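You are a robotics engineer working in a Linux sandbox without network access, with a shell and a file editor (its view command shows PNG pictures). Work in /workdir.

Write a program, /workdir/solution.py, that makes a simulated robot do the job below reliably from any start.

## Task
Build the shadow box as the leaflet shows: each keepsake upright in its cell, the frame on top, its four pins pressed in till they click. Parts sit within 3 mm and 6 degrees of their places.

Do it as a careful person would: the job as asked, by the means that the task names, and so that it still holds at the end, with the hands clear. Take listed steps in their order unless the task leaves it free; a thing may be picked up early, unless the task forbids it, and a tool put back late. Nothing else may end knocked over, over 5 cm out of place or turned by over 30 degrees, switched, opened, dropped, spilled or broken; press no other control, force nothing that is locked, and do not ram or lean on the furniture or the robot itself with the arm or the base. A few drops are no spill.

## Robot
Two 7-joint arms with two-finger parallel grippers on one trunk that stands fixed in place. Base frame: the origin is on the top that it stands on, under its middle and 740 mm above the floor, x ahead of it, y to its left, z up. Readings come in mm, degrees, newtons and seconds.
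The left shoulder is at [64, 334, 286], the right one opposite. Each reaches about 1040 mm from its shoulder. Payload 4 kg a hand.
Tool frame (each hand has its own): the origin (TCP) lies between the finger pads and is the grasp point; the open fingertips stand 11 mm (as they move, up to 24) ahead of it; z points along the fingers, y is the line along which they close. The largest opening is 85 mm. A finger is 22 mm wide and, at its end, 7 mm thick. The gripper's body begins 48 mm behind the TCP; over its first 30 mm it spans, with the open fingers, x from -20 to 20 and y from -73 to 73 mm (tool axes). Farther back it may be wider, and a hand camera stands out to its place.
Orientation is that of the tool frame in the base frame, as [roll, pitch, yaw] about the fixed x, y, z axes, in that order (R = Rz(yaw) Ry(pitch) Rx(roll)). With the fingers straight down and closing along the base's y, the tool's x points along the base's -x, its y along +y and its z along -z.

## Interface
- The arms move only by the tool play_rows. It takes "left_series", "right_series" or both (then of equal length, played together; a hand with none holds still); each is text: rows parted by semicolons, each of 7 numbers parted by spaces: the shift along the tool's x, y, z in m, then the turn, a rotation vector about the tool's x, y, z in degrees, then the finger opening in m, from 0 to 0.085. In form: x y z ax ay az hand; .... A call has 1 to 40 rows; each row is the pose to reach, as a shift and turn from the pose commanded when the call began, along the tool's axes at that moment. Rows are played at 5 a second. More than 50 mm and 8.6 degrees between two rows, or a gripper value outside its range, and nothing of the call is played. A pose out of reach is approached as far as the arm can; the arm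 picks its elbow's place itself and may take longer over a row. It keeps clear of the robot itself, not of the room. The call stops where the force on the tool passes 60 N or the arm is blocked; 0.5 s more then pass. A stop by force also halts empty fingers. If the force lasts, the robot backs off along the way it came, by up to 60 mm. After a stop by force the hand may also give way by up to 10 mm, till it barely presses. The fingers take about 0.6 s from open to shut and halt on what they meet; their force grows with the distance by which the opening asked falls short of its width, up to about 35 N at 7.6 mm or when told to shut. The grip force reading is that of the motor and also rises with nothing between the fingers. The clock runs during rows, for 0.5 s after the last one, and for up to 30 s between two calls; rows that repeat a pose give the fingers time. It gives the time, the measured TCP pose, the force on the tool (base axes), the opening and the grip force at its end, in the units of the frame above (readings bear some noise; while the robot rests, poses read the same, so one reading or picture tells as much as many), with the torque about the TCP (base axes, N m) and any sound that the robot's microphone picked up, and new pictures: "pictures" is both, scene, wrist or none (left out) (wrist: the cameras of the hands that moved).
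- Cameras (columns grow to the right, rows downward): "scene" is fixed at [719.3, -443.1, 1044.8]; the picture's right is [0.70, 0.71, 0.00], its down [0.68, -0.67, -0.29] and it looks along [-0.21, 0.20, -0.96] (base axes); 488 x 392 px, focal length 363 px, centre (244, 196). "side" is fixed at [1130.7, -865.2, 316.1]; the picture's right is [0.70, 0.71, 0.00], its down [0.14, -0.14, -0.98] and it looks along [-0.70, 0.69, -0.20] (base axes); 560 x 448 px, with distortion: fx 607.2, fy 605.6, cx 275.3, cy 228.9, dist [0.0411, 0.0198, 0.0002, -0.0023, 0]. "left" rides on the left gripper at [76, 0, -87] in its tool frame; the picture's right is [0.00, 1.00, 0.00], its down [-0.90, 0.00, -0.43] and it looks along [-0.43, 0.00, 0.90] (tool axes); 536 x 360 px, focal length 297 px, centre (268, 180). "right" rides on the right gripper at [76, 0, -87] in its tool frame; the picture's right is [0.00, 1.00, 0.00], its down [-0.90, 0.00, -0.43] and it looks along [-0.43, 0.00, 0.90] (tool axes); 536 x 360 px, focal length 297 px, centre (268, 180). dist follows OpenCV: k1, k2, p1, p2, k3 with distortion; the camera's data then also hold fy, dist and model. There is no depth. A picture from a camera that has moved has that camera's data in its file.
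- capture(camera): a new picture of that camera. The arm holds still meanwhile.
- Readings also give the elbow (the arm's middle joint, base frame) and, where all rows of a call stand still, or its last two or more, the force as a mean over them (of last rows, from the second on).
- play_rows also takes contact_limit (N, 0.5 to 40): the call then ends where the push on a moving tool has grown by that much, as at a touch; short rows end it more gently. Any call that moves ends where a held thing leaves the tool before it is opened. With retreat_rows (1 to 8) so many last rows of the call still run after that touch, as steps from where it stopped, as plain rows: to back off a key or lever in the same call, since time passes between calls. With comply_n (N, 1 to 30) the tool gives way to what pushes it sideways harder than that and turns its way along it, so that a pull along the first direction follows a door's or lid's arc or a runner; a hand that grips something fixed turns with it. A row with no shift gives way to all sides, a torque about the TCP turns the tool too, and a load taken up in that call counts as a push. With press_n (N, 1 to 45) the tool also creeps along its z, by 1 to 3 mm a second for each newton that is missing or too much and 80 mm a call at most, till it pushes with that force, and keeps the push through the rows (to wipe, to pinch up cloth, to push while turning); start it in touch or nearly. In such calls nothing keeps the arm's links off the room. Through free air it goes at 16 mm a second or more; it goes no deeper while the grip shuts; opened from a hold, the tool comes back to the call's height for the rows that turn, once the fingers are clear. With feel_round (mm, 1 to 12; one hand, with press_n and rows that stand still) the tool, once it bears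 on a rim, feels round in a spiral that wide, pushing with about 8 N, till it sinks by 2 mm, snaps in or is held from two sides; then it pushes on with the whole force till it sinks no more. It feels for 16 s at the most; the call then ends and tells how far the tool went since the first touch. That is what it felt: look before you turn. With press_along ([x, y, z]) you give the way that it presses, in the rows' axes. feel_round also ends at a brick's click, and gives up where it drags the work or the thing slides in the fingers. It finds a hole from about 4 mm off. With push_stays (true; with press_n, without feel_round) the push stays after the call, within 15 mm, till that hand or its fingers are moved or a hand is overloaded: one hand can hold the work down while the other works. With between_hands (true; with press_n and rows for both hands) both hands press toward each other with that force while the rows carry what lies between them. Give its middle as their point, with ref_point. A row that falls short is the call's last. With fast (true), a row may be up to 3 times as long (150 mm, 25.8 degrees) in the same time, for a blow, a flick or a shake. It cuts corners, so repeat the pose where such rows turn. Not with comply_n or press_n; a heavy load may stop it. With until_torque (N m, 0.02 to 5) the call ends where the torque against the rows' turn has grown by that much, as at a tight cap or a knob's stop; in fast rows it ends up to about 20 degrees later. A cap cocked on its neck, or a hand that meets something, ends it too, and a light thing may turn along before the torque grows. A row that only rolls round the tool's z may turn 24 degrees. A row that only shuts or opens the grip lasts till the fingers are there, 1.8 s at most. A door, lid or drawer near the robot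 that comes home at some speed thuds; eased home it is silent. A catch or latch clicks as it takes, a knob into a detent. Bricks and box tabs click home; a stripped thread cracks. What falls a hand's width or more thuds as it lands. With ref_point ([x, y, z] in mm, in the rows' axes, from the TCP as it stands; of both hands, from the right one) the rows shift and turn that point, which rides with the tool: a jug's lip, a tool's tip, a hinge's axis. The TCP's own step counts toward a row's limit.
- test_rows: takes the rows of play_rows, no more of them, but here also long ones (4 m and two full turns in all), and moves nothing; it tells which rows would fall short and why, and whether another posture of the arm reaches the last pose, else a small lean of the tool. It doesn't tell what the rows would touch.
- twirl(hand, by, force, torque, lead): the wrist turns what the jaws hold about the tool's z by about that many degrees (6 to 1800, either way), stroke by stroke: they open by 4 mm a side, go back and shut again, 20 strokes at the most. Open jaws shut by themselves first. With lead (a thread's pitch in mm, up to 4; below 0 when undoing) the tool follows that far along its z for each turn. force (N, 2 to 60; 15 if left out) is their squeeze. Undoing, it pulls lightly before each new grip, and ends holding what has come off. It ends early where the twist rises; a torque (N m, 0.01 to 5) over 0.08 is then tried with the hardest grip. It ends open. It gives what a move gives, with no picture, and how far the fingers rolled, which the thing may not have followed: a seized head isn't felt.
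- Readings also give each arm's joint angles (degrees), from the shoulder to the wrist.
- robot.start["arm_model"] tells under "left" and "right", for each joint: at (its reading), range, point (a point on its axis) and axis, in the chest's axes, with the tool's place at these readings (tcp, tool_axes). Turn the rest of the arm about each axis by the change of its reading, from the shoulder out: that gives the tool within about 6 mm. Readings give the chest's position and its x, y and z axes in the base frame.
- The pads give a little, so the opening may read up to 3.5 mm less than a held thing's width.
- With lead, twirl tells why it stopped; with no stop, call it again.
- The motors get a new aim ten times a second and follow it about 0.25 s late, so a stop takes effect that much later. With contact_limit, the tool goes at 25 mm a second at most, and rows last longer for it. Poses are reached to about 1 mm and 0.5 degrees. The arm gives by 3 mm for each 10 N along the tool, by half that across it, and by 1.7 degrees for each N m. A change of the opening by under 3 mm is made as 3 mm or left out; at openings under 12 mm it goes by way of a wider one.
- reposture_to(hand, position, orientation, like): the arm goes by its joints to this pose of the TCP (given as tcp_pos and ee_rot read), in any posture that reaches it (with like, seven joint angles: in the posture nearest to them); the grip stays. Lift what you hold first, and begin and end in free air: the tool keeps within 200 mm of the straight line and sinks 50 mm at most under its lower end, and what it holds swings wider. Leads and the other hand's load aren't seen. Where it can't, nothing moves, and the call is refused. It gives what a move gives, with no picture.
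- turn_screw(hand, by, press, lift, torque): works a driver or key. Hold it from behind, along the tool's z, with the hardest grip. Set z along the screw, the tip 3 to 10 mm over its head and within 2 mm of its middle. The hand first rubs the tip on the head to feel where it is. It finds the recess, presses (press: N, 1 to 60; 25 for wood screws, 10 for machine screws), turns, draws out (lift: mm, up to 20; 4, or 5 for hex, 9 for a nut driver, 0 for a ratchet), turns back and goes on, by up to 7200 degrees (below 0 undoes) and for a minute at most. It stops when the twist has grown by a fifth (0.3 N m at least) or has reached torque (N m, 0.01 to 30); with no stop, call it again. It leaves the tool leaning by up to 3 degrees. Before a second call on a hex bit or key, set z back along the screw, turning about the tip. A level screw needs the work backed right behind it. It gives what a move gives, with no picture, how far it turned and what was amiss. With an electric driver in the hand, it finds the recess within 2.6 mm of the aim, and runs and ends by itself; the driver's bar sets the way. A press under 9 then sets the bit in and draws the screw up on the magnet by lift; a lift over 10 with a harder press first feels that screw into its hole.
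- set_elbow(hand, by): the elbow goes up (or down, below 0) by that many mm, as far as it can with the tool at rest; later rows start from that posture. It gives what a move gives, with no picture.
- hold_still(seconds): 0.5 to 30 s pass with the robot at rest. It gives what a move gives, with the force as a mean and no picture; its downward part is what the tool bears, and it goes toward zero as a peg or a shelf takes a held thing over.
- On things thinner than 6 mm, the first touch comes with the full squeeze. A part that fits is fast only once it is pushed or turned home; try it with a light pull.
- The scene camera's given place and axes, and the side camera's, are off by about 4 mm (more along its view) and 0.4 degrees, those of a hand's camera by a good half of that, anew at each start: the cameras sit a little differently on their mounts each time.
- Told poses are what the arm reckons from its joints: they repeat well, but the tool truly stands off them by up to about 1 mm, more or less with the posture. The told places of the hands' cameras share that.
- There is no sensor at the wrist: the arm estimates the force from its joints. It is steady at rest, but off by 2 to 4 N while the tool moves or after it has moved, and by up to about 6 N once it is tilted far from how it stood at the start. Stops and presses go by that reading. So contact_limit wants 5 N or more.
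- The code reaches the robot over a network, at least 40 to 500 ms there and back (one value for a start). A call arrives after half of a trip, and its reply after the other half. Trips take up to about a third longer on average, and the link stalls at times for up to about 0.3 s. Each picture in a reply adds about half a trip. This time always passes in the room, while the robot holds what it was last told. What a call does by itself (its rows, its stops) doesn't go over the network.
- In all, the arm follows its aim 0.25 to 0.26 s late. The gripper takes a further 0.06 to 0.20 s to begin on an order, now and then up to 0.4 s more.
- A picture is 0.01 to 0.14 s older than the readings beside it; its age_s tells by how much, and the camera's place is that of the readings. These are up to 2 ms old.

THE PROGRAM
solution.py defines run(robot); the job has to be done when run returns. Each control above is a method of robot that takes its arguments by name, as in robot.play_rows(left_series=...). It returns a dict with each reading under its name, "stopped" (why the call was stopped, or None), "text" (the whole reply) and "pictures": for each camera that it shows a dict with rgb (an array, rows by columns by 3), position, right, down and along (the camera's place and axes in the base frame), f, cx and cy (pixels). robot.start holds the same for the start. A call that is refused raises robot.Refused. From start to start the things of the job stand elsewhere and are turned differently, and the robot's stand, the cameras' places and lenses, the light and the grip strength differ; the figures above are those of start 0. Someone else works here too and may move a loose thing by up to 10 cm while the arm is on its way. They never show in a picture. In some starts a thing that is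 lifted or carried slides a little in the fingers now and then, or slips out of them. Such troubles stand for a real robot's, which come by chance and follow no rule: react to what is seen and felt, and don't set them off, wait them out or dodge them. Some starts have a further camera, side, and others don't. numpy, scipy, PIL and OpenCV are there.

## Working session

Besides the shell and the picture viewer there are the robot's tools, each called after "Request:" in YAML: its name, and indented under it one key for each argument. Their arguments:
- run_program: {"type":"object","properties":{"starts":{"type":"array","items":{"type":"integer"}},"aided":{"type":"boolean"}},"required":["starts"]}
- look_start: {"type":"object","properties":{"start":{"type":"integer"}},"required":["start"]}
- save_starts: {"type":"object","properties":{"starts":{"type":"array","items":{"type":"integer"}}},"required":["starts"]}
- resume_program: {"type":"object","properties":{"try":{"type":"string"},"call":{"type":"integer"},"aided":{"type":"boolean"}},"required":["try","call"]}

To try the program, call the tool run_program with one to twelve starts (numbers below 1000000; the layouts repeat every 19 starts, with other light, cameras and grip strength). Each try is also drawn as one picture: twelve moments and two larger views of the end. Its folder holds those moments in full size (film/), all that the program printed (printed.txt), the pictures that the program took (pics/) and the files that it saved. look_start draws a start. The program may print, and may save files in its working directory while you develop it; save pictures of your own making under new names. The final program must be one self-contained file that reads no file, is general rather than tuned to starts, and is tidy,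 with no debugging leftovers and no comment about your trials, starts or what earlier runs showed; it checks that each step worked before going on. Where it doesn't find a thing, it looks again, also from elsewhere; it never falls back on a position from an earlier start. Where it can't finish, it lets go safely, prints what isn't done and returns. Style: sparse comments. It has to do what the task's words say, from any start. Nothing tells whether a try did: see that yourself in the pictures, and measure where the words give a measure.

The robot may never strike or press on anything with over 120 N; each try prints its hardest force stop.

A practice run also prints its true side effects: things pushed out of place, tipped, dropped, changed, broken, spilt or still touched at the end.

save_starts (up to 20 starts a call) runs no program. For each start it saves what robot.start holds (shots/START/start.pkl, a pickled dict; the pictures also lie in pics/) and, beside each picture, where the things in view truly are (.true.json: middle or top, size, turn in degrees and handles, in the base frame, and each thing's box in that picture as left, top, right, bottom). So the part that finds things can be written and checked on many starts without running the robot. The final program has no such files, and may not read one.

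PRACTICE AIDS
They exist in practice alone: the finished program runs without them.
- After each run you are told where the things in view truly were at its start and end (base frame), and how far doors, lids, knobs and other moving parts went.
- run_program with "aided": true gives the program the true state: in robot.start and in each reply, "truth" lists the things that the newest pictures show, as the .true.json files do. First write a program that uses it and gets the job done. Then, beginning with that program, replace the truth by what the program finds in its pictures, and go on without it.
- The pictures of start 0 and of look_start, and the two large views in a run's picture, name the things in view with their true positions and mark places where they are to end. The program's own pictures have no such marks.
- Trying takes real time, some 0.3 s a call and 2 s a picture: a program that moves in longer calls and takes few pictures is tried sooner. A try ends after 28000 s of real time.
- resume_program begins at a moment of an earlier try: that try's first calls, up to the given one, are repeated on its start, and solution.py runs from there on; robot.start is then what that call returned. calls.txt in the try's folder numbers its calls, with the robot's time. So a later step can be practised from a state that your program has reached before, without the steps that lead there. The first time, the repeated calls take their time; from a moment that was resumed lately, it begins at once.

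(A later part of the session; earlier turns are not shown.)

```bash
cd /workdir && cat src/c_vision.py src/d_parts.py
```

```text
# ---------------------------------------------------------------- pictures

def camera_pose(picture):
    u, _, vt = np.linalg.svd(np.c_[picture["right"], picture["down"], picture["along"]])
    return pose(picture["position"], u @ vt)


def gripper_blocks(opening):
    """Convex blocks round the fingers, in the tool frame."""
    tip, gap = fingertip(opening), opening / 2
    blocks = []
    for s in (1, -1):
        blocks.append(prism(rectangle(24, 9, 0, s * (gap + 3.5)), tip - 39, tip + 0.5))
        blocks.append(np.vstack([lifted(rectangle(17, 12, 0, s * (gap + 7)), tip - 17),
                                 lifted(rectangle(30, 26, 0, s * (gap + 15)), tip - 45)]))
        blocks.append(np.vstack([lifted(rectangle(41, 18, 0, s * (gap + 6)), tip - 38),
                                 lifted(rectangle(41, 70, 0, s * 40), -62)]))
    return blocks


class View:
    def __init__(self, picture, arm):
        self.rgb = picture["rgb"].astype(np.float32)
        self.f = picture["f"]
        self.centre = np.array([picture["cx"], picture["cy"]]) - 0.5
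        self.told = camera_pose(picture)
        self.arm = arm
        self.free = np.zeros(self.rgb.shape[:2], np.uint8)
        self.free[3:-3, 3:-3] = 1
        self.tool = self.told @ inv(arm.mount)
        for block in gripper_blocks(arm.width):
            self.hide(apply(self.tool, block))

    @property
    def pose(self):
        return self.told @ self.arm.correction

    @property
    def gain(self):
        return self.arm.gain

    def colours(self, points):
        """Balanced colours at the points, and which of them are in sight."""
        uv = self.project(points)[None]
        return sample(self.rgb, uv)[0] * self.gain, sample(self.free, uv, cv2.INTER_NEAREST)[0] > 0

    def project(self, points):
        p = apply(inv(self.pose), points)
        return self.centre + self.f * p[..., :2] / np.maximum(p[..., 2:], 1)

    def point_at(self, uv, z):
        """Where the ray through a pixel meets the level z."""
        eye, ray = self.pose[:3, 3], self.pose[:3, :3] @ np.r_[(uv - self.centre) / self.f, 1]
        return eye + ray * (z - eye[2]) / min(ray[2], -0.05)

    def hull(self, points):
        return cv2.convexHull(np.round(self.project(points)).clip(-9999, 9999).astype(np.int32))

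    def hide(self, points, mask=None, margin=3):
        mask = self.free if mask is None else mask
        hull = self.hull(points)
        cv2.fillConvexPoly(mask, hull, 0)
        cv2.polylines(mask, [hull], True, 0, 2 * margin + 1)

    def overhead(self, image, grid, z):
        """The image as it would lie on the level z, and where it is known."""
        uv = self.project(np.dstack([grid, np.full(grid.shape[:2], z)]))
        return sample(image, uv), sample(self.free, uv, cv2.INTER_NEAREST) > 0


def sample(image, uv, how=cv2.INTER_LINEAR):
    if not uv.size:
        return np.zeros(uv.shape[:2] + image.shape[2:], image.dtype)
    uv = uv.astype(np.float32)
    return cv2.remap(image, uv[..., 0], uv[..., 1], how)


def alike(rgb, colour, spread=1.):
    """1 for the same colour, falling toward 0 sooner with hue than with brightness."""
    d = np.log(np.maximum(rgb, 0) + 12) - np.log(np.float32(colour) + 12)
    level = d.mean(-1, keepdims=True)
    return np.exp(-(((d - level) ** 2).sum(-1) / 0.15 ** 2 + level[..., 0] ** 2 / 0.45 ** 2) / (2 * spread ** 2))


def inside(polygon, spacing=1., margin=0.7):
    grid = np.array(list(product(np.arange(-30, 30.1, spacing), repeat=2)))
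    return grid[[cv2.pointPolygonTest(np.float32(polygon), tuple(p), True) > margin for p in grid]]


def edges_of(polygon, z, spacing, outward=1, margin=0.):
    """Rows of point, tangent and outward normal along the sides of an anticlockwise polygon."""
    rows = []
    for a, b in zip(polygon, np.roll(polygon, -1, 0)):
        length, (tx, ty) = norm(b - a), unit(b - a)
        n = max(1, int((length - 2 * margin) / spacing))
        for s in margin + (np.arange(n) + 0.5) / n * (length - 2 * margin):
            rows.append([a[0] + tx * s, a[1] + ty * s, z, tx, ty, 0, outward * ty, -outward * tx, 0])
    return np.array(rows)


def facing(edges, eye):
    """Whether the upright face below each edge shows from the eye."""
    return ((eye - edges[:, :3]) * edges[:, 6:]).sum(1) > 0


def sighted(points, block, eye):
    """The points as an eye that looks at the block sees them, in mm at the block's distance."""
    ahead = block.mean(0) - eye
    right = unit(np.cross(ahead, [0.3, 0.9, 0.1]))
    p = (points - eye) @ np.c_[right, np.cross(unit(ahead), right), unit(ahead)]
    return np.float32(norm(ahead) * p[:, :2] / np.maximum(p[:, 2:], 1))


def beside(edges, block, eye):
    """Those edges that do not overlap the block as the eye sees them."""
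    hull = cv2.convexHull(sighted(block, block, eye))
    return edges[[cv2.pointPolygonTest(hull, p.tolist(), True) < -0.8 for p in sighted(edges[:, :3], block, eye)]]


def silhouette(block, eye, spacing=2.5):
    """The outline of a convex block as the eye sees it, in rows like those of edges_of."""
    corners = block[cv2.convexHull(sighted(block, block, eye), returnPoints=False)[:, 0]]
    rows = []
    for a, b in zip(corners, np.roll(corners, -1, 0)):
        normal = unit(np.cross(b - a, a - eye))
        normal *= np.sign(normal @ (a - block.mean(0)))
        n = int(norm(np.cross(b - a, unit(a - eye))) / spacing + 0.7)
        n = max(n, 3) if n else 0
        rows += [[*(a + (b - a) * (k + 1) / (n + 1)), *unit(b - a), *normal] for k in range(n)]
    return np.reshape(rows, (-1, 9))


class Marks:
    """Where one picture shows the edges of a part, searched across each edge near pose T."""

    def __init__(self, view, part, T, reach):
        self.view = view
        edges = part.outline(apply(inv(T), view.pose[:3, 3]), reach)
        free = view.free.copy()
        for block in part.blocks:
            view.hide(apply(T, block), free, 2)
        uv = view.project(apply(T, edges[:, :3]))
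        along, outward = (view.project(apply(T, edges[:, :3] + 0.1 * edges[:, k:k + 3])) - uv for k in (3, 6))
        along = unit(along)
        across = along[:, ::-1] * [1, -1]
        across *= np.sign((across * outward).sum(1))[:, None]
        ends = uv[:, None] + across[:, None] * np.array([-1, 0, 1])[:, None] * min(reach, 3)
        seen = sample(free, ends, cv2.INTER_NEAREST).all(1)
        self.points, uv, along, self.across = edges[seen, :3], uv[seen], along[seen], across[seen]
        self.uv, self.strength = uv, np.zeros(len(uv))
        if not len(uv):
            return
        offsets = np.arange(-reach - 2.5, reach + 1.01, 0.25)
        line = uv[:, None] + offsets[:, None] * self.across[:, None]
        profile = sum(sample(view.rgb, line + s * along[:, None], cv2.INTER_CUBIC) for s in (-1, 0, 1)) / 3
        profile *= view.gain
        drop, offsets = part.edge(profile[:, :-12], profile[:, 6:-6], profile[:, 12:]), offsets[9:-3]
        drop *= sample(free, line, cv2.INTER_NEAREST)[:, 9:-3]
        best = (drop * (1 - 0.3 * (offsets / reach) ** 2))[:, 1:-1].argmax(1) + 1
        a, b, c = (drop[np.arange(len(uv)), best + k] for k in (-1, 0, 1))
        found = offsets[best] + 0.25 * np.clip((a - c) / np.minimum(2 * (a - 2 * b + c), -1e-6), -1, 1)
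        self.uv = uv + found[:, None] * self.across
        self.strength = np.clip(b / part.contrast - 0.5, 0, 1)

    def errors(self, T):
        """Misfit in pixels, and its slopes for a step of the part and for a step of the camera."""
        M = inv(self.view.pose) @ T
        p = apply(M, self.points)
        error = ((self.view.project(apply(T, self.points)) - self.uv) * self.across).sum(1)
        slope = np.c_[self.across, -(self.across * p[:, :2]).sum(1) / p[:, 2]] * self.view.f / p[:, 2:]
        own = slope @ M[:3, :3]
        return (error, np.c_[own, np.radians(np.cross(self.points, own))],
                -np.c_[slope, np.radians(np.cross(p, slope))])


PIXEL_NOISE = 0.5


def robust(error, strength, reach):
    return strength / (1 + (error / (0.25 * reach)) ** 2) / PIXEL_NOISE ** 2


class Fit:
    """Pose of a part that best matches its edges in the views; slack is how far each axis may give."""

    def __init__(self, part, views, guess, slack, reaches=(8, 4, 2, 2)):
        T, stiffness = guess, np.diag(1 / np.square(slack))
        for reach in reaches:
            marks = [Marks(view, part, T, reach) for view in views]
            strength = np.concatenate([m.strength for m in marks])
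            for _ in range(4):
                error, J = (np.concatenate(x) for x in zip(*(m.errors(T)[:2] for m in marks)))
                weighted = J.T * robust(error, strength, reach)
                H = weighted @ J + stiffness
                T = T @ step(np.linalg.solve(H, stiffness @ between(T, guess) - weighted @ error))
        self.pose, self.marks = T, marks
        self.points = np.concatenate([m.points for m in marks])
        self.matched = strength * (np.abs(error) < 0.8)
        self.count = self.matched.sum()
        self.share = self.count / max(len(error), 1)
        self.doubt = np.sqrt(np.diag(inv(H)))

    def share_where(self, chosen):
        return self.matched[chosen].sum() / max(chosen.sum(), 3)


def calibrate(arm, part, views, T):
    """Finds how the hand camera really sits, from views of one part that stands level."""
    slack = np.r_[20, 20, 0.5, 0.02, 0.02, 5, 3, 3, 3, 0.4, 0.4, 0.4, [0.3, 0.3, 0.3, 0.04, 0.04, 0.04] * len(views)]
    stiffness, guess = np.diag(1 / slack ** 2), T
    for reach in (8, 4, 2, 2):
        marks = [Marks(view, part, T, reach) for view in views]
        for _ in range(4):
            H, g = stiffness.copy(), np.zeros(len(slack))
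            g[:12] = stiffness[:12, :12] @ np.r_[between(T, guess), between(arm.correction, np.eye(4))]
            for k, m in enumerate(marks):
                error, of_part, of_camera = m.errors(T)
                J = np.zeros((len(error), len(slack)))
                J[:, :6], J[:, 6:12], J[:, 12 + 6 * k:18 + 6 * k] = of_part, of_camera, of_camera
                weighted = J.T * robust(error, m.strength, reach)
                H += weighted @ J
                g -= weighted @ error
            d = np.linalg.solve(H, g)
            T, arm.correction = T @ step(d[:6]), arm.correction @ step(d[6:12])
    return T


def area_grid(box, size):
    x0, x1, y0, y1 = box
    return np.dstack(np.meshgrid(np.arange(x0, x1, size), np.arange(y0, y1, size)))


def search(part, views, box, z, size, yaws, keep=3):
    """Level poses in the box at which the part's outline lies best on edges of its tone."""
    grid = area_grid(box, size)
    edges = part.outline(np.array([0, 0, 1e4]), 8)
    total, known = np.zeros(grid.shape, np.float32), np.zeros(grid.shape[:2], np.float32)
    for view in views:
        tone, seen = view.overhead(part.tone(view.rgb * view.gain), grid, z)
        tone = cv2.GaussianBlur(tone, (0, 0), 0.8)
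        slope = np.dstack([cv2.Sobel(tone, cv2.CV_32F, *d, scale=0.25) for d in ((1, 0), (0, 1))])
        seen = cv2.erode(seen.astype(np.uint8), np.ones((3, 3)))
        total += slope / (norm(slope, axis=2, keepdims=True) + part.contrast) * seen[..., None]
        known += seen
    total /= np.maximum(known, 1)[..., None]
    half = int(norm(edges[:, :2], axis=1).max() / size) + 2
    best, best_yaw = np.full(known.shape, -1.), np.zeros(known.shape)
    for yaw in yaws:
        R = turn(z=yaw)
        column, row = (np.round(apply(R, edges[:, :3])[:, :2] / size).astype(int) + half).T
        kernel = np.zeros((2 * half + 1, 2 * half + 1, 2), np.float32)
        np.add.at(kernel, (row, column), -apply(R, edges[:, 6:])[:, :2] / len(edges))
        score = sum(cv2.filter2D(total[..., k], -1, kernel[..., k], borderType=cv2.BORDER_CONSTANT) for k in (0, 1))
        best_yaw[score > best] = yaw
        best = np.maximum(best, score)
    found = []
    for _ in range(keep):
        row, column = np.unravel_index(best.argmax(), best.shape)
        found.append(flat(*grid[row, column], z, best_yaw[row, column]))
        cv2.circle(best, (int(column), int(row)), int(12 / size), -1, -1)
    return found


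# ---------------------------------------------------------------- the kit

RIM = 36.
FLOOR = 6.
HOLES = rectangle(186, 162)
GROOVE_X, GROOVE_Y = 29.5, 25.5
LONG, SHORT, RACK_TOP = 181, 157, 30.
BENCH = (40, 960, -460, 160)
WALL = 32.
BOARD_TOP, BAR_TOP = 8., 31.
CELLS = [shift(x, y, FLOOR + 2.5 - RIM) for y in (51, 0, -51) for x in (-59, 0, 59)]
GLARE = np.float32([0, 25, 55])[:, None, None]
SHADE = np.float32([0.33, 0.31, 0.275])
Grasp = namedtuple("Grasp", "pose width cost")


class Part:
    """The tone falls across the outline, going outward; blocks hide what lies behind them.

    Between the fingers, the pose may be off by about give, or as far as one of the slides.
    """
    contrast, blocks, give, slides = 14., [], None, []

    def edge(self, deep, inner, outer):
        return self.tone(inner) - self.tone(outer)

    def in_hand(self, view, held):
        fit = Fit(self, [view], view.tool @ held, self.give)
        for slide in self.slides if fit.share < 0.75 else ():
            other = Fit(self, [view], view.tool @ slide @ held, self.give)
            fit = other if other.count > 1.15 * fit.count else fit
        return fit


class Painted(Part):
    contrast, colour, probes = 10., None, []

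    def tone(self, rgb):
        return 60 * alike(rgb, self.colour, 1.3)

    def edge(self, deep, inner, outer):
        return norm(inner - outer, axis=-1) * np.minimum(1, 1.5 * alike(deep, self.colour, 1.5))

    def likeness(self, views, T):
        """How well the part's colours lie where this pose puts them, with or without glare on them."""
        scores = []
        for view, (paint, points) in product(views, self.probes):
            colours, seen = view.colours(apply(T, points))
            if seen.mean() > 0.3:
                scores.append(alike(colours[seen], np.add(paint, GLARE), 1.5).mean(1))
        return np.mean(scores, 0).max() if scores else 0.


class Case(Part):
    """Origin in the middle of the rim's top."""
    rim = np.vstack([edges_of(rectangle(198, 174), 0, 4, 1, 3), edges_of(rectangle(174, 150), 0, 4, -1, 3)])
    holes = np.vstack([edges_of(disc(2.25, x, y, 12), 0, 9, -1) for x, y in HOLES])
    colour, floor = (198, 163, 110), (160, 133, 93)

    def outline(self, eye, reach):
        rim = self.rim[~facing(self.rim, eye) | (eye[2] > 1e3)]
        return np.vstack([rim, self.holes]) if reach < 4 else rim

    def tone(self, rgb):
        return rgb @ np.float32([1, 0, -0.35])

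    def balance(self, views, T):
        """Factors on red, green and blue that give the rim its true colour."""
        points = apply(T, edges_of(rectangle(189, 165), 0, 4, 1, 12)[:, :3])
        colours = np.vstack([colours[seen] for colours, seen in (view.colours(points) for view in views)])
        return np.float32(self.colour / np.median(colours, 0))


class Divider(Part):
< truncated lines 340-369 >
            continue
        lines.append(guess)
        fit = max((Fit(strip, [view], guess @ shift(y=y), [1, 10, .1, .1, .1, 3]) for y in (-6, 0, 6)),
                  key=lambda f: f.count)
        s = np.arange(-160, 160, 0.5)
        green = sample(view.rgb[..., 1], view.project(apply(fit.pose, np.c_[s, 0 * s, 0 * s - 5]))[None])[0]
        dark = np.uint8(green < np.median(green[np.abs(s) < 60]) + 25)
        runs = label(cv2.morphologyEx(dark[None], cv2.MORPH_CLOSE, np.ones((1, 21)))[0])[0]
        span = s[(runs == runs[len(s) // 2]) & (runs > 0)]
        for length in (LONG, SHORT):
            if fit.share > 0.6 and abs(len(span) / 2 - length) < 8:
                whole = Fit(Divider(length, 18), [view], fit.pose @ shift(span.mean()), [3, 2, .1, .1, .1, 1], (4, 2, 2))
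                if whole.share > 0.7 and all(apart(whole.pose, T) > 10 for _, T in found):
                    found.append((length, whole.pose))
    return found


class Tile(Painted):
    """Origin in the middle of the plate's top, y toward the top of the keepsake.

    Each hold gives the way the jaws close (0 along x, 90 along y), the grip's middle in x and y,
    the keepsake's width there and the fingertips' height over the plate. The first is the firmest.
    """
    bodies = [prism(rectangle(54, 46), -2.5, 0)]
    give, squeeze, heel = [2, 2, 1.5, 3, 3, 3], 9., 0.
    slides = [shift(x, 0, 18 + z) @ turn(y=a) @ shift(z=-18) for x, z, a in product((0, -5, 5), (0, 5), (0, -12, 12))]

    def __init__(self, name, colour, height, holds, shape, faces):
        self.name, self.colour, self.height = name, colour, height
        self.grasps = []
        for (rank, (way, x, y, width, tip)), flip, lean in product(enumerate(holds), (0, 180), range(-40, 41, 10)):
            over = max(tip, 1 + 8 * abs(np.sin(np.radians(lean))))
            G = (shift(x, y, over) @ pointing(90 + way + flip) @ shift(self.heel * np.sign(lean))
                 @ turn(y=lean) @ shift(z=-fingertip(width)))
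            self.grasps.append(Grasp(G, width, rank + (lean / 20) ** 2))
        self.shape = np.array(shape, float)
        self.blocks = [prism(self.shape, 0, height)]
        self.probes = [(paint, lifted(inside(polygon), z)) for paint, z, polygon in faces]

    def outline(self, eye, reach):
        return silhouette(self.bodies[0], eye)

    def likest(self, views, poses):
        """The likeness and the pose that suits the keepsake's colours best, allowing for a small shift."""
        def likeness(T):
            return max(self.likeness(views, T @ shift(x, y)) for x, y in np.vstack([(0, 0), disc(1.7, sides=6)]))

        return max(((likeness(T), T) for T in poses), key=lambda way: way[0])

    def both_ways(self, T):
        return [T, T @ turn(z=180)]

    def nearest(self, T, other):
        """Of the poses that look the same as T, the one nearest to the other."""
        return T

    def match(self, views, guess, slack):
        fit = Fit(self, views, guess, slack)
        fit.likeness, fit.pose = self.likest(views, self.both_ways(fit.pose))
        fit.score = fit.likeness * min(fit.share, fit.count / (30 * len(views)))
        return fit

    def spot(self, view, box, levels, size, slack):
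        """Matches in the box, starting from level poses at the given heights."""
        guesses = [T for z in levels for T in search(self, [view], box, z, size, range(0, 180, 6), 2)]
        return [self.match([view], T @ turn(z=a), slack) for T in guesses for a in (0, 90)]

    def in_cell(self, view, cell):
        """Likeness and pose of the tile, flat on the cell's floor or leaning on one of its walls."""
        sides = [(turn(z=90 * k), 27 if k % 2 else 23) for k in range(4)]
        strips = [apply(cell @ R, [(x, y - half, 0) for x, y in product((-19, -16, -13, 13, 16, 19), (2.5, 3.5, 4.5))])
                  for R, half in sides]
        colours = np.array([np.median(view.colours(strip)[0], 0) for strip in strips]) / SHADE
        bare = alike(colours, CASE.floor) - alike(colours, self.colour)
        R, half = sides[bare.argmax()]
        poses = [cell @ R @ shift(0, half + 1.5, 2 * half * np.sin(np.radians(a)) - 2.5) @ turn(a) @ shift(0, -half, 2.5) @ inv(R)
                 for a in (26, 34)] if bare.max() > 0.2 else [cell]
        likeness, T = self.likest([view], [way for T in poses for way in self.both_ways(T)])
        return likeness * (np.median(colours.sum(1)) < 2.2 * sum(self.colour)), T


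class Spool(Tile):
    """It has no top, and its thin flanges bear only a light grip that takes in both of them."""
    squeeze, heel = 1.4, 6.5

    def nearest(self, T, other):
        return min(self.both_ways(T), key=lambda way: norm(between(other, way)[3:]))


def fouling(cell, tool, opening):
    """How far the tool, in the case's axes, must rise for its fingers to clear the walls round the cell."""
    corners = apply(tool, finger_corners(opening))
    over_wall = corners[(np.abs(corners[:, :2] - cell[:2, 3]) > [27.2, 23.2]).any(1)]
    tops = np.where((np.abs(over_wall[:, :2]) > [86, 74]).any(1), 0, WALL - RIM)
    return max(0, (tops - over_wall[:, 2]).max() + 0.5)


def entry(cell, toward, height, tilt):
    """A tile with one corner dipped, shifted toward the cell's outer corner and so high over the dividers."""
    x, y = np.where(cell[:2, 3] < 0, -1, 1)
    corner = shift(27 * x, 23 * y, -2.5)
    return (at_height(cell, WALL - RIM + 2.5 + height) @ shift(x * toward, y * toward)
            @ corner @ turn(-y * tilt, x * tilt) @ inv(corner))


class Board(Part):
    """The board that the tiles come on, with the bar for the pins; origin in the middle of its top."""
    body = prism(rectangle(250, 284), -BOARD_TOP, 0)
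    tone = Case.tone

    def outline(self, eye, reach):
        return silhouette(self.body, eye, 6)


class Frame(Painted):
    """Origin in the middle of the top face. Under the rails, a lip of 3 mm fits into the case."""
    colour, give = (88, 50, 33), [2, 2, 1, 2, 2, 1]
    rails = [(0, 79, 198, 16), (0, -79, 198, 16), (91, 0, 16, 174), (-91, 0, 16, 174)]
    bodies = [prism(rectangle(width, height, x, y), -12, 0) for x, y, width, height in rails]
    holes = np.vstack([edges_of(disc(2.65, x, y, 12), 0, 9, -1) for x, y in HOLES])

    def __init__(self):
        self.grasps = [Grasp(turn(z=90 * k) @ shift(0, 91 if k % 2 else 79, -8) @ turn(z=flip) @ shift(-12)
                             @ pointing(0, 18) @ shift(z=-fingertip(16)), 16, k % 2)
                       for k, flip in product(range(4), (0, 180))]
        self.probes = [(self.colour, side) for side in np.array_split(edges_of(rectangle(183, 159), 0, 4)[:, :3], 8)]

    def outline(self, eye, reach):
        edges = silhouette(np.vstack(self.bodies), eye, 4)
        return np.vstack([edges, self.holes]) if reach < 4 else edges

    def match(self, view, guess, slack):
        """Level, unless a tilt suits the picture clearly better."""
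        level = Fit(self, [view], levelled(guess, guess[2, 3]), np.multiply(slack, [1, 1, 1, .1, .1, 1]))
        fit = max(level, Fit(self, [view], guess, slack), key=lambda f: f.count * (1.1 if f is level else 1))
        fit.score = fit.share * self.likeness([view], fit.pose) * min(1, fit.count / 80)
        return fit

    def spot(self, view, box, levels):
        guesses = [T for z in levels for T in search(self, [view], box, z, 3., range(0, 180, 2))]
        return max((self.match(view, T, [6, 6, 3, 1, 1, 4]) for T in guesses), key=lambda f: f.score)


class Hole(Painted):
    """One of the frame's holes."""
    colour = Frame.colour

    def outline(self, eye, reach):
        return edges_of(disc(2.65), 0, 9, -1)


def lathed(*rings):
    return np.vstack([lifted(disc(radius, sides=20), z) for radius, z in rings])


class Pin(Part):
    """Origin under the middle of the head, z toward its dome. Of a standing pin only the head shows."""
    contrast, give = 5., [.7, .4, .5, 1, 2, .1]
    slides = [shift(0.8 * s, 0, 18 + 0.6 * s) @ turn(y=a) @ shift(z=-18) for s, a in product((0, -4, 4), (0, -12, 12))]
    head = lathed((6.5, 0), (6.5, 9.5), (5.2, 11), (2.5, 12))
    shaft = lathed((1.9, 0), (1.9, -16), (1.3, -18), (0.5, -19))

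    def __init__(self, standing):
        self.standing = standing
        self.bodies = [self.head] if standing else [self.head, self.shaft]

    def outline(self, eye, reach):
        head = silhouette(self.head, eye, 1.5)
        if self.standing:
            return head
        return np.vstack([beside(head, self.shaft, eye), beside(silhouette(self.shaft, eye, 0.8), self.head, eye)])

    def tone(self, rgb):
        return np.minimum(0.55 * rgb[..., 1] - rgb[..., 2], 18)

    def overlap(self, view, brass, T):
        """How well the pin at this pose covers the brass that shows round it."""
        drawn, near = np.zeros((2, *brass.shape), np.uint8)
        for body in self.bodies:
            cv2.fillConvexPoly(drawn, np.int32(16 * cv2.convexHull(np.float32(view.project(apply(T, body))))), 1, shift=4)
        cv2.fillConvexPoly(near, view.hull(T[:3, 3] + prism(disc(20), -6, 6)), 1)
        return (drawn & brass).sum() / max(((drawn & view.free) | (near & brass)).sum(), 1)


def pin_grasps(standing, inserting):
    """Grasps in the axes of a pin. One that lies is inserted from a grasp that leans toward its tip."""
    def fingers(along, across, yaw, lean, width):
        clearance = 0.4 + 8 * abs(np.sin(np.radians(lean)))
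        tips = shift(0, 0, clearance + 1.1) if standing else inv(lying((0, 0, 6.5), 0)) @ shift(along, across, clearance)
        return tips @ pointing(yaw, lean) @ shift(z=-fingertip(width))

    if standing:
        return [Grasp(fingers(0, 0, yaw, lean, 13), 13, abs(lean) / 15) for yaw, lean in product(range(0, 360, 30), (0, -10, -20, 10))]
    if inserting:
        return [Grasp(fingers(along, 0, 0, -15, 13), 13, abs(along) / 3) for along in (0, -2, 2, 4)]
    leans = (0, 10, -10, 20, -20)
    return ([Grasp(fingers(along, 0, yaw, lean, 13), 13, abs(along) / 4 + abs(lean) / 10)
             for along, yaw, lean in product((0, 4, -4, 8, -8), (0, 180), leans)]
            + [Grasp(fingers(9, across, yaw, lean, 31), 31, 3 + abs(across) / 4 + abs(lean) / 10)
               for across, yaw, lean in product((0, 4, -4, 6, -6), (90, 270), leans)])


def heading_of(pin):
    return np.degrees(np.arctan2(-pin[1, 2], -pin[0, 2]))


def lying(point, heading):
    """Pose of a pin with the middle of its head at the point and its tip toward the heading; x is up."""
    return flat(*point, heading) @ turn(y=-90) @ shift(z=-5.5)


def brass_in(view):
    brass = np.uint8(LYING.tone(view.rgb * view.gain) > 6)
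    return cv2.morphologyEx(brass, cv2.MORPH_CLOSE, np.ones((3, 3))) & view.free


def pins_in(view, box, level):
    """Fits of the pins that show in the box, the best first; level gives the height of what is under a point."""
    brass = brass_in(view)
    depth = cv2.distanceTransform(brass, cv2.DIST_L2, 5)
    blobs, count = label(brass)
    found = []
    for row, column in maximum_position(cv2.GaussianBlur(depth, (0, 0), 1.5), blobs, range(1, count + 1)):
        uv = np.array([column, row])
        low, high = view.point_at(uv, level(view.point_at(uv, 12)) + 6.5), view.point_at(uv, BAR_TOP + 6)
        radius = depth[row, column] * apply(inv(view.pose), low)[2] / view.f
        if not (2.8 < radius < 11 and box[0] < low[0] < box[1] and box[2] < low[1] < box[3]):
            continue
        guess = max((lying(low, heading) for heading in range(0, 360, 15)), key=lambda T: LYING.overlap(view, brass, T))
        ways, fits = [(LYING, guess, [.3, 3, 3, 10, 1, .1])], []
        if abs(level(high) - BAR_TOP) < 1:
            ways.append((STANDING, shift(*high[:2], BAR_TOP), [3, 3, .3, .1, .1, .1]))
        for pin, T, slack in ways:
            fit = Fit(pin, [view], T, slack, (4, 3, 2, 2))
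            fit.part, fit.score = pin, pin.overlap(view, brass, fit.pose)
            fits.append(fit)
        found.append(max(fits, key=lambda f: f.score))
    return sorted((fit for fit in found if fit.score > 0.4), key=lambda f: -f.score)


def star_point(k):
    a = np.radians(90 + 72 * k + np.array([-25, 0, 25]))
    return np.c_[np.cos(a), np.sin(a)] * [[8], [15], [8]]


WHITE, RED, BLACK = (185, 172, 158), (135, 32, 28), (22, 19, 17)
TILES = [
    Tile("lighthouse", (34, 48, 90), 19.5, [(0, 0, -8, 19, 1), (90, 0, -0.3, 39.5, 4)], [(-9.5, -20), (9.5, -20), (7.7, 10), (0, 19.5), (-7.7, 10)],
         [(WHITE, 18.5, rectangle(8, 6, 0, -16.5)), (RED, 18, rectangle(8, 6, 0, -9.5)),
          (WHITE, 17.3, rectangle(8, 6, 0, -2.4)), (RED, 16.7, rectangle(8, 6, 0, 5)),
          (BLACK, 14, rectangle(5, 6, 0, 13))]),
    Tile("star", (84, 51, 94), 15.5, [(0, 0, 3, 28.5, 7), (90, 0, 1.4, 27.1, 7)], [star_point(k)[1] for k in range(5)],
         [((205, 160, 40), 15.5, star_point(k)) for k in range(5)]),
    Tile("boat", (31, 79, 72), 16.5, [(0, 0, -6, 25.6, 8), (90, -1.5, 0.4, 33.3, 8)], [(-9, -16.3), (9, -16.3), (12.8, -8), (-2.8, 17), (-12.8, -8)],
         [(WHITE, 16.5, [(-10, -8), (11, -8), (-2.8, 17)]), ((58, 35, 23), 16.5, rectangle(18, 8, 0, -12))]),
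    Tile("compass", (31, 29, 26), 14.5, [(0, 0, 0, 26, 6), (90, 0, 2.5, 31, 3.5)], np.vstack([disc(13), rectangle(6, 5, 0, 15.5)]),
         [((205, 192, 165), 14.5, rectangle(4, 9, -6, 0)), ((205, 192, 165), 14.5, rectangle(4, 9, 6, 0)),
          ((150, 28, 24), 14.5, [(-2.8, 0.3), (2.8, 0.3), (0, 8)]), ((105, 63, 7), 10, rectangle(5, 5, 0, 15.7)),
          ((32, 40, 62), 14.5, [(2.8, -0.3), (-2.8, -0.3), (0, -8)])]),
    Tile("heart", (195, 103, 116), 16.5, [(0, 0, 3, 26, 8), (90, 0, -1, 26, 8)],
         [(0, -14), (13, 2), (12, 9), (7, 12), (-7, 12), (-12, 9), (-13, 2)],
         [((165, 42, 38), 16.5, polygon) for polygon in (disc(3, 9, 8), disc(3, -9, 8), [(0, -14), (4, -8), (-4, -8)])]),
    Tile("bottle", (161, 122, 29), 18.5, [(0, 0, -4, 18, 1), (90, 0, -0.5, 39, 4)], [(-9, -20), (9, -20), (9, 4), (4.3, 19), (-4.3, 19), (-9, 4)],
         [((42, 76, 46), 17, rectangle(10, 20, 0, -8)), ((131, 88, 47), 13, rectangle(6, 4.5, 0, 16.5)),
          ((42, 76, 46), 17, rectangle(10, 5, 0, -16))]),
    Tile("house", (42, 73, 30), 17.5, [(0, 0, 1, 26, 8), (90, 0, 0.3, 30.7, 8)], [(-10, -15), (10, -15), (13, 3), (0, 15.7), (-13, 3)],
         [(RED, 17.5, [(-13, 3), (13, 3), (0, 15.7)]), (WHITE, 17.5, rectangle(20, 7, 0, -0.5)),
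          ((40, 56, 106), 17.5, rectangle(5.5, 11, 0, -9.5))]),
    Tile("photo", (142, 59, 21), 15.5, [(90, 0, 0, 24, 7), (0, 0, 0, 38, 7)], rectangle(38, 24),
         [((50, 78, 40), 15.5, rectangle(34, 4, 0, -8.7)), ((85, 112, 140), 15.5, rectangle(18, 4.5, 7, 8)),
          ((58, 60, 66), 15.5, rectangle(22, 5, 0, -4.5))]),
    Spool("spool", (190, 172, 158), 21.5, [(0, 0, 0, 24, 1), (90, 0, 0, 24, 1)], disc(12),
          [((205, 172, 123), 21.5, disc(4.5, x, y)) for x, y in disc(7, sides=4)]),
]
CASE, BOARD, RACK, FRAME, HOLE, LYING, STANDING = Case(), Board(), Rack(), Frame(), Hole(), Pin(False), Pin(True)
```

```bash
cd /workdir && cat src/e_bench.py
```

```text
# ---------------------------------------------------------------- the bench

STATIONS = [("right", READY["right"], 85), ("right", READY["right"], 0),
            ("right", shift(560, -180, 330) @ pointing(180, 20), 85),
            ("right", shift(750, -180, 330) @ pointing(180, 20), 85),
            ("left", shift(260, -60, 310) @ pointing(90, 20), 85),
            ("left", shift(260, 100, 330) @ pointing(90, 20), 85)]
Box = namedtuple("Box", "top x y")


def around(T, by):
    return T[0, 3] - by, T[0, 3] + by, T[1, 3] - by, T[1, 3] + by


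def covers(box, point):
    return (np.abs(apply(inv(box.top), point)[:2]) < (box.x, box.y)).all()


class Bench:
    """The two arms, what they have seen, and where the case stands."""

    def __init__(self, robot):
        self.robot = robot
        self.left, self.right = Arm(robot, "left"), Arm(robot, "right")
        self.working = self.right
        self.posts = np.array([self.left.chain.points[0, :2], self.right.chain.points[0, :2], (0, 0)])
        self.views = {}
        self.case = self.board = self.source = None
        self.top, self.height, self.carry = CASE, RIM, 92.
        self.pinned, self.loose = [], []
        self.planned, self.failed = [], []

    def use(self, arm):
        """Only one arm is over the bench at a time, and it works with its elbow up."""
        if arm is not self.working:
            self.working.travel(READY[self.working.side], self.carry + 60)
            self.working.travel(PARKED[self.working.side])
            self.working = arm
            arm.travel(READY[arm.side])
        if abs(arm.q[2]) > 60:
            log('  reposture', arm.side, arm.q)
            arm.travel(READY[arm.side], self.carry + 60, exactly=False)
            arm.reposture(READY[arm.side])

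    # ---- room to move

    def boxes(self):
        """The board, its bar, the case and the frame's rails: the middle of the top, half length and half width."""
        rails = [Box(at_height(self.case, self.height) @ shift(x, y), width / 2, height / 2)
                 for x, y, width, height in (FRAME.rails if self.top is FRAME else ())]
        return [Box(self.board, 125, 142), Box(self.board @ shift(0, 122.5, BAR_TOP - BOARD_TOP), 100, 12),
                Box(self.case, 99, 87)] + rails

    def level(self, point):
        return max([0] + [box.top[2, 3] for box in self.boxes() if covers(box, point)])

    def clash(self, T, opening, others=()):
        """How deep the open fingers would reach into what stands about."""
        corners = apply(T, finger_corners(opening))
        depth = 0.
        for top, x, y in chain(self.boxes(), others):
            p = apply(inv(top), corners)
            depth = max(depth, np.min([x + 1 - np.abs(p[:, 0]), y + 1 - np.abs(p[:, 1]), -p[:, 2]], 0).max())
        return depth

    def effort(self, arm, T):
        """Strain, and nearness of the hand to the robot's posts, the bench, the leaflet and the pins that are in."""
        guards = apply(T, GUARD[:, :3])
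        gaps = norm(guards[:, None, :2] - self.posts, axis=2) - GUARD[:, 3:] - 52
        gap = (gaps + np.maximum(guards[:, 2:] - 380, 0)).min()
        centres, radii = guards[:len(HAND)], HAND[:, 3]
        low = 50 - (centres[:, 2] - radii).min()
        back = (centres[:, 1] + radii - 0.5 * centres[:, 2])[centres[:, 0] + radii > 240].max(initial=0)
        heads = min([30] + [(norm(centres - apply(self.case, (*HOLES[k], 20)), axis=1) - radii).min() for k in self.pinned])
        if gap < 0 or low > 25:
            return np.inf
        return arm.chain.strain(T) + max(0, 20 - gap) / 6 + max(0, low) / 4 + back / 25 + (30 - heads) / 6

    def choose(self, options):
        """Of options (cost, arm, grasp, goals), the cheapest that the robot can reach; what has failed costs more."""
        def price(option):
            return option[0] + 3 * sum(norm(between(T, option[3][0])) < 14 for T in self.failed)

        options = sorted((option for option in options if option[0] < np.inf), key=price)
        for arm in dict.fromkeys(option[1] for option in options):
            self.use(arm)
            best, least = None, np.inf
            for option in [option for option in options if option[1] is arm][:8]:
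                grasp, goals = option[2:]
                cost = price(option) + (arm.detour(goals, self.carry, grasp.width + 8) if price(option) < least else 0)
                if cost < least:
                    best, least = (grasp, goals), cost
            if best:
                log('  plan', arm.side, least, best[0].cost, best[0].width)
                self.planned = best[1][:1]
                return best
        raise Setback("it is out of reach")

    # ---- looking

    def scan(self, order=range(len(STATIONS))):
        """Fresh views of the bench, from one place after another."""
        for k in order:
            side, station, opening = STATIONS[k]
            arm = getattr(self, side)
            self.use(arm)
            arm.travel(station, self.carry + 60, exactly=False)
            arm.grip(opening)
            self.views[k] = arm.look()
            if k == 0 and self.board is not None:
                self.find_board([self.views[k]])
            yield self.views[k]

    def vantage(self, arm, point, distance, yaws, lean, row):
        """A pose for looking at the point, swung about it as far as the arm's reach asks."""
        x, y = unit(point[:2] - arm.chain.points[0, :2])
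        best, least = None, np.inf
        for swing in (0, -8, 8, -16, 16, -24, 24, -32, 32):
            for yaw in yaws if abs(swing) / 10 < least else ():
                T = arm.camera_on(point, distance, turn(-y * swing, x * swing) @ pointing(yaw, lean), row)
                cost = self.effort(arm, T) + abs(swing) / 10 + norm(between(arm.aim, T)[3:]) / 200
                if cost < least:
                    best, least = T, cost
        if best is None:
            raise Setback("its place cannot be looked at")
        return best

    def look_at(self, point, distance, yaws=range(0, 360, 30), lean=20, row=130, opening=85):
        arm = self.working
        arm.travel(self.vantage(arm, point, distance, yaws, lean, row), self.carry, opening, exactly=False)
        return arm.look()

    def mask(self, view, point):
        """Hides the bar and the case in a view of the point, unless it lies on them."""
        for box in self.boxes()[1:3]:
            if not covers(box, point):
                view.hide(apply(box.top, prism(rectangle(2 * box.x, 2 * box.y), 10 - box.top[2, 3], 0)), margin=1)

    def find_case(self):
        for _ in self.scan():
            if len(self.views) >= 4:
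                views = list(self.views.values())
                fits = [Fit(CASE, views, guess, [9, 9, 1, .05, .05, 4])
                        for guess in search(CASE, views, BENCH, RIM, 3., range(-45, 135, 2), 5)]
                best = max(fits, key=lambda f: f.count)
                log('case', info(best.pose), best.share)
                if best.share > 0.4:
                    self.case = levelled(best.pose, RIM)
                    return
        raise Setback("it is not to be seen")

    def find_board(self, views):
        guesses = search(BOARD, views, BENCH, BOARD_TOP, 3., range(-44, 45, 2))
        best = max((Fit(BOARD, views, guess, [9, 9, .1, .05, .05, 4]) for guess in guesses), key=lambda f: f.count)
        log('board', info(best.pose), best.share, best.count)
        if best.share > 0.5 or self.board is None:
            self.board = levelled(best.pose, BOARD_TOP)

    def calibrate(self, arm):
        self.use(arm)
        ahead = 180 + arm.chain.bearing(self.case @ DOWN)
        self.look_at_case(260, [ahead])
        views = [self.look_at(self.case[:3, 3], distance, [ahead + yaw], lean, 140)
                 for yaw, lean, distance in ((0, 10, 240), (80, 0, 220), (-80, 0, 220), (20, -15, 200))]
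        case = levelled(calibrate(arm, CASE, views, levelled(self.case, RIM)), RIM)
        fits = [Fit(CASE, [view], case, [2, 2, 1, .05, .05, 1], (4, 2)) for view in views]
        log('calibrated', info(case), between(np.eye(4), arm.correction), [(round(float(f.share), 2), round(apart(f.pose, case), 2)) for f in fits])
        if any(fit.share < 0.6 or apart(fit.pose, case) > 1.5 for fit in fits):
            arm.correction = np.eye(4)
            raise Setback("the views of the case do not agree")
        self.case, arm.gain = case, arm.gain * CASE.balance(views, case)

    def see_case(self, view, within=0):
        """Follows the case in this view, or searches for it within that many mm. False if too little of it shows."""
        for k in self.pinned:
            view.hide(apply(self.case, prism(disc(8, *HOLES[k]), 10, 36)))
        fit = Fit(self.top, [view], levelled(self.case, self.height), [3, 3, 0.7, .05, .05, 2])
        if within and fit.share < 0.8:
            yaws = yaw_of(self.case) + np.arange(-60, 61, 2)
            for guess in search(self.top, [view], around(self.case, within), self.height, 2., yaws, 3):
                other = Fit(self.top, [view], guess, [5, 5, 0.7, .05, .05, 3])
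                fit = other if other.count > 1.15 * fit.count else fit
        log('  case moved', between(self.case, raised(fit.pose, RIM - self.height))[[0, 1, 2, 5]], fit.share, fit.count, fit.doubt[[0, 1, 5]])
        if fit.share < 0.7 or fit.count < (80 if within else 25) or fit.doubt[:2].max() > 0.5:
            return False
        self.case = raised(fit.pose, RIM - self.height)
        return True

    def regain_case(self, view, hidden=lambda view: None):
        """Finds the case anew in wider views than this one."""
        for distance, swing in ((270, 0), (340, 0), (400, 0), (340, 50), (340, -50)):
            yaw = yaw_of(view.tool @ DOWN) + swing
            wide = self.look_at(self.case[:3, 3], distance, [yaw, yaw - 60, yaw + 60], 15, 110, None)
            hidden(wide)
            if self.see_case(wide, 240):
                return
        raise Setback("the case is not to be seen")

    def look_at_case(self, distance, yaws=range(0, 360, 30)):
        view = self.look_at(self.case[:3, 3], distance, yaws, 15, 140)
        if not self.see_case(view):
            self.regain_case(view)
            view = self.look_at(self.case[:3, 3], distance, yaws, 15, 140)
        return view

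    # ---- handling

    def take(self, goal, width, play, squeeze=9., bulky=False):
        """Down round a thing of this width, with so much play between the fingers, and up with it."""
        arm = self.working
        arm.move(raised(goal, 22), width + play, stride=6)
        if not arm.move(goal, stride=4, contact_limit=8):
            st(arm, 'in the way')
            if norm(between(arm.at, goal)) > 4:
                raise Setback("something is in the way of the fingers")
        found = arm.grip(width - squeeze)
        st(arm, 'gripped')
        if not -min(4.5, width / 2) < found - width < 2:
            raise Setback("it was not gripped")
        self.source, gripped, arm.bulky = arm.aim, arm.at, bulky
        if not arm.rise(arm.aim[2, 3] + 16, 4):
            raise Setback("it did not come up")
        return gripped

    def hover(self, place, held=np.eye(4), part=None, check=None):
        """Brings a held part to a place in the case's axes, sees both at once, and tells its pose in the hand."""
        def hide_part(view):
            for body in part.bodies if part else ():
                view.hide(apply(view.tool @ held, body))

        arm, steady = self.working, False
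        for _ in range(5):
            before, goal = self.case, self.case @ place @ inv(held)
            arm.travel(goal, self.carry if apart(goal, arm.aim) > 70 else 0)
            view = arm.look()
            if part:
                fit = part.in_hand(view, held)
                log('  in hand', between(view.tool @ held, fit.pose), fit.share, fit.count, arm.width)
                if fit.share < 0.4:
                    raise Setback("it does not sit in the fingers as it should")
                held = inv(view.tool) @ fit.pose
            hide_part(view)
            if not ((check and check(view)) or self.see_case(view) or steady):
                self.regain_case(view, hide_part)
                steady = norm(between(before, self.case)) < 2
            elif norm(between(before, self.case)) < 4:
                return held
        raise Setback("the case does not stay in sight")

    def release(self, opening):
        arm = self.working
        arm.grip(opening)
        self.source, arm.bulky = None, False
        arm.rise(max(arm.aim[2, 3] + 25, 80), 6)

    def recover(self):
        """Puts back what is still held, clears the hand and forgets where the loose things were."""
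        arm = self.working
        st(arm, 'recover')
        self.views, self.loose = {}, []
        self.failed, self.planned = self.failed + self.planned, []
        if self.source is not None and arm.width > arm.opening + 0.6:
            if apart(arm.aim, self.source) > 5:
                arm.travel(raised(self.source, 16), self.carry)
            arm.move(self.source, stride=2, contact_limit=6)
        self.release(max(arm.width + 5, arm.opening))

    def rest(self):
        self.working.travel(READY[self.working.side], self.carry + 60, exactly=False)
```

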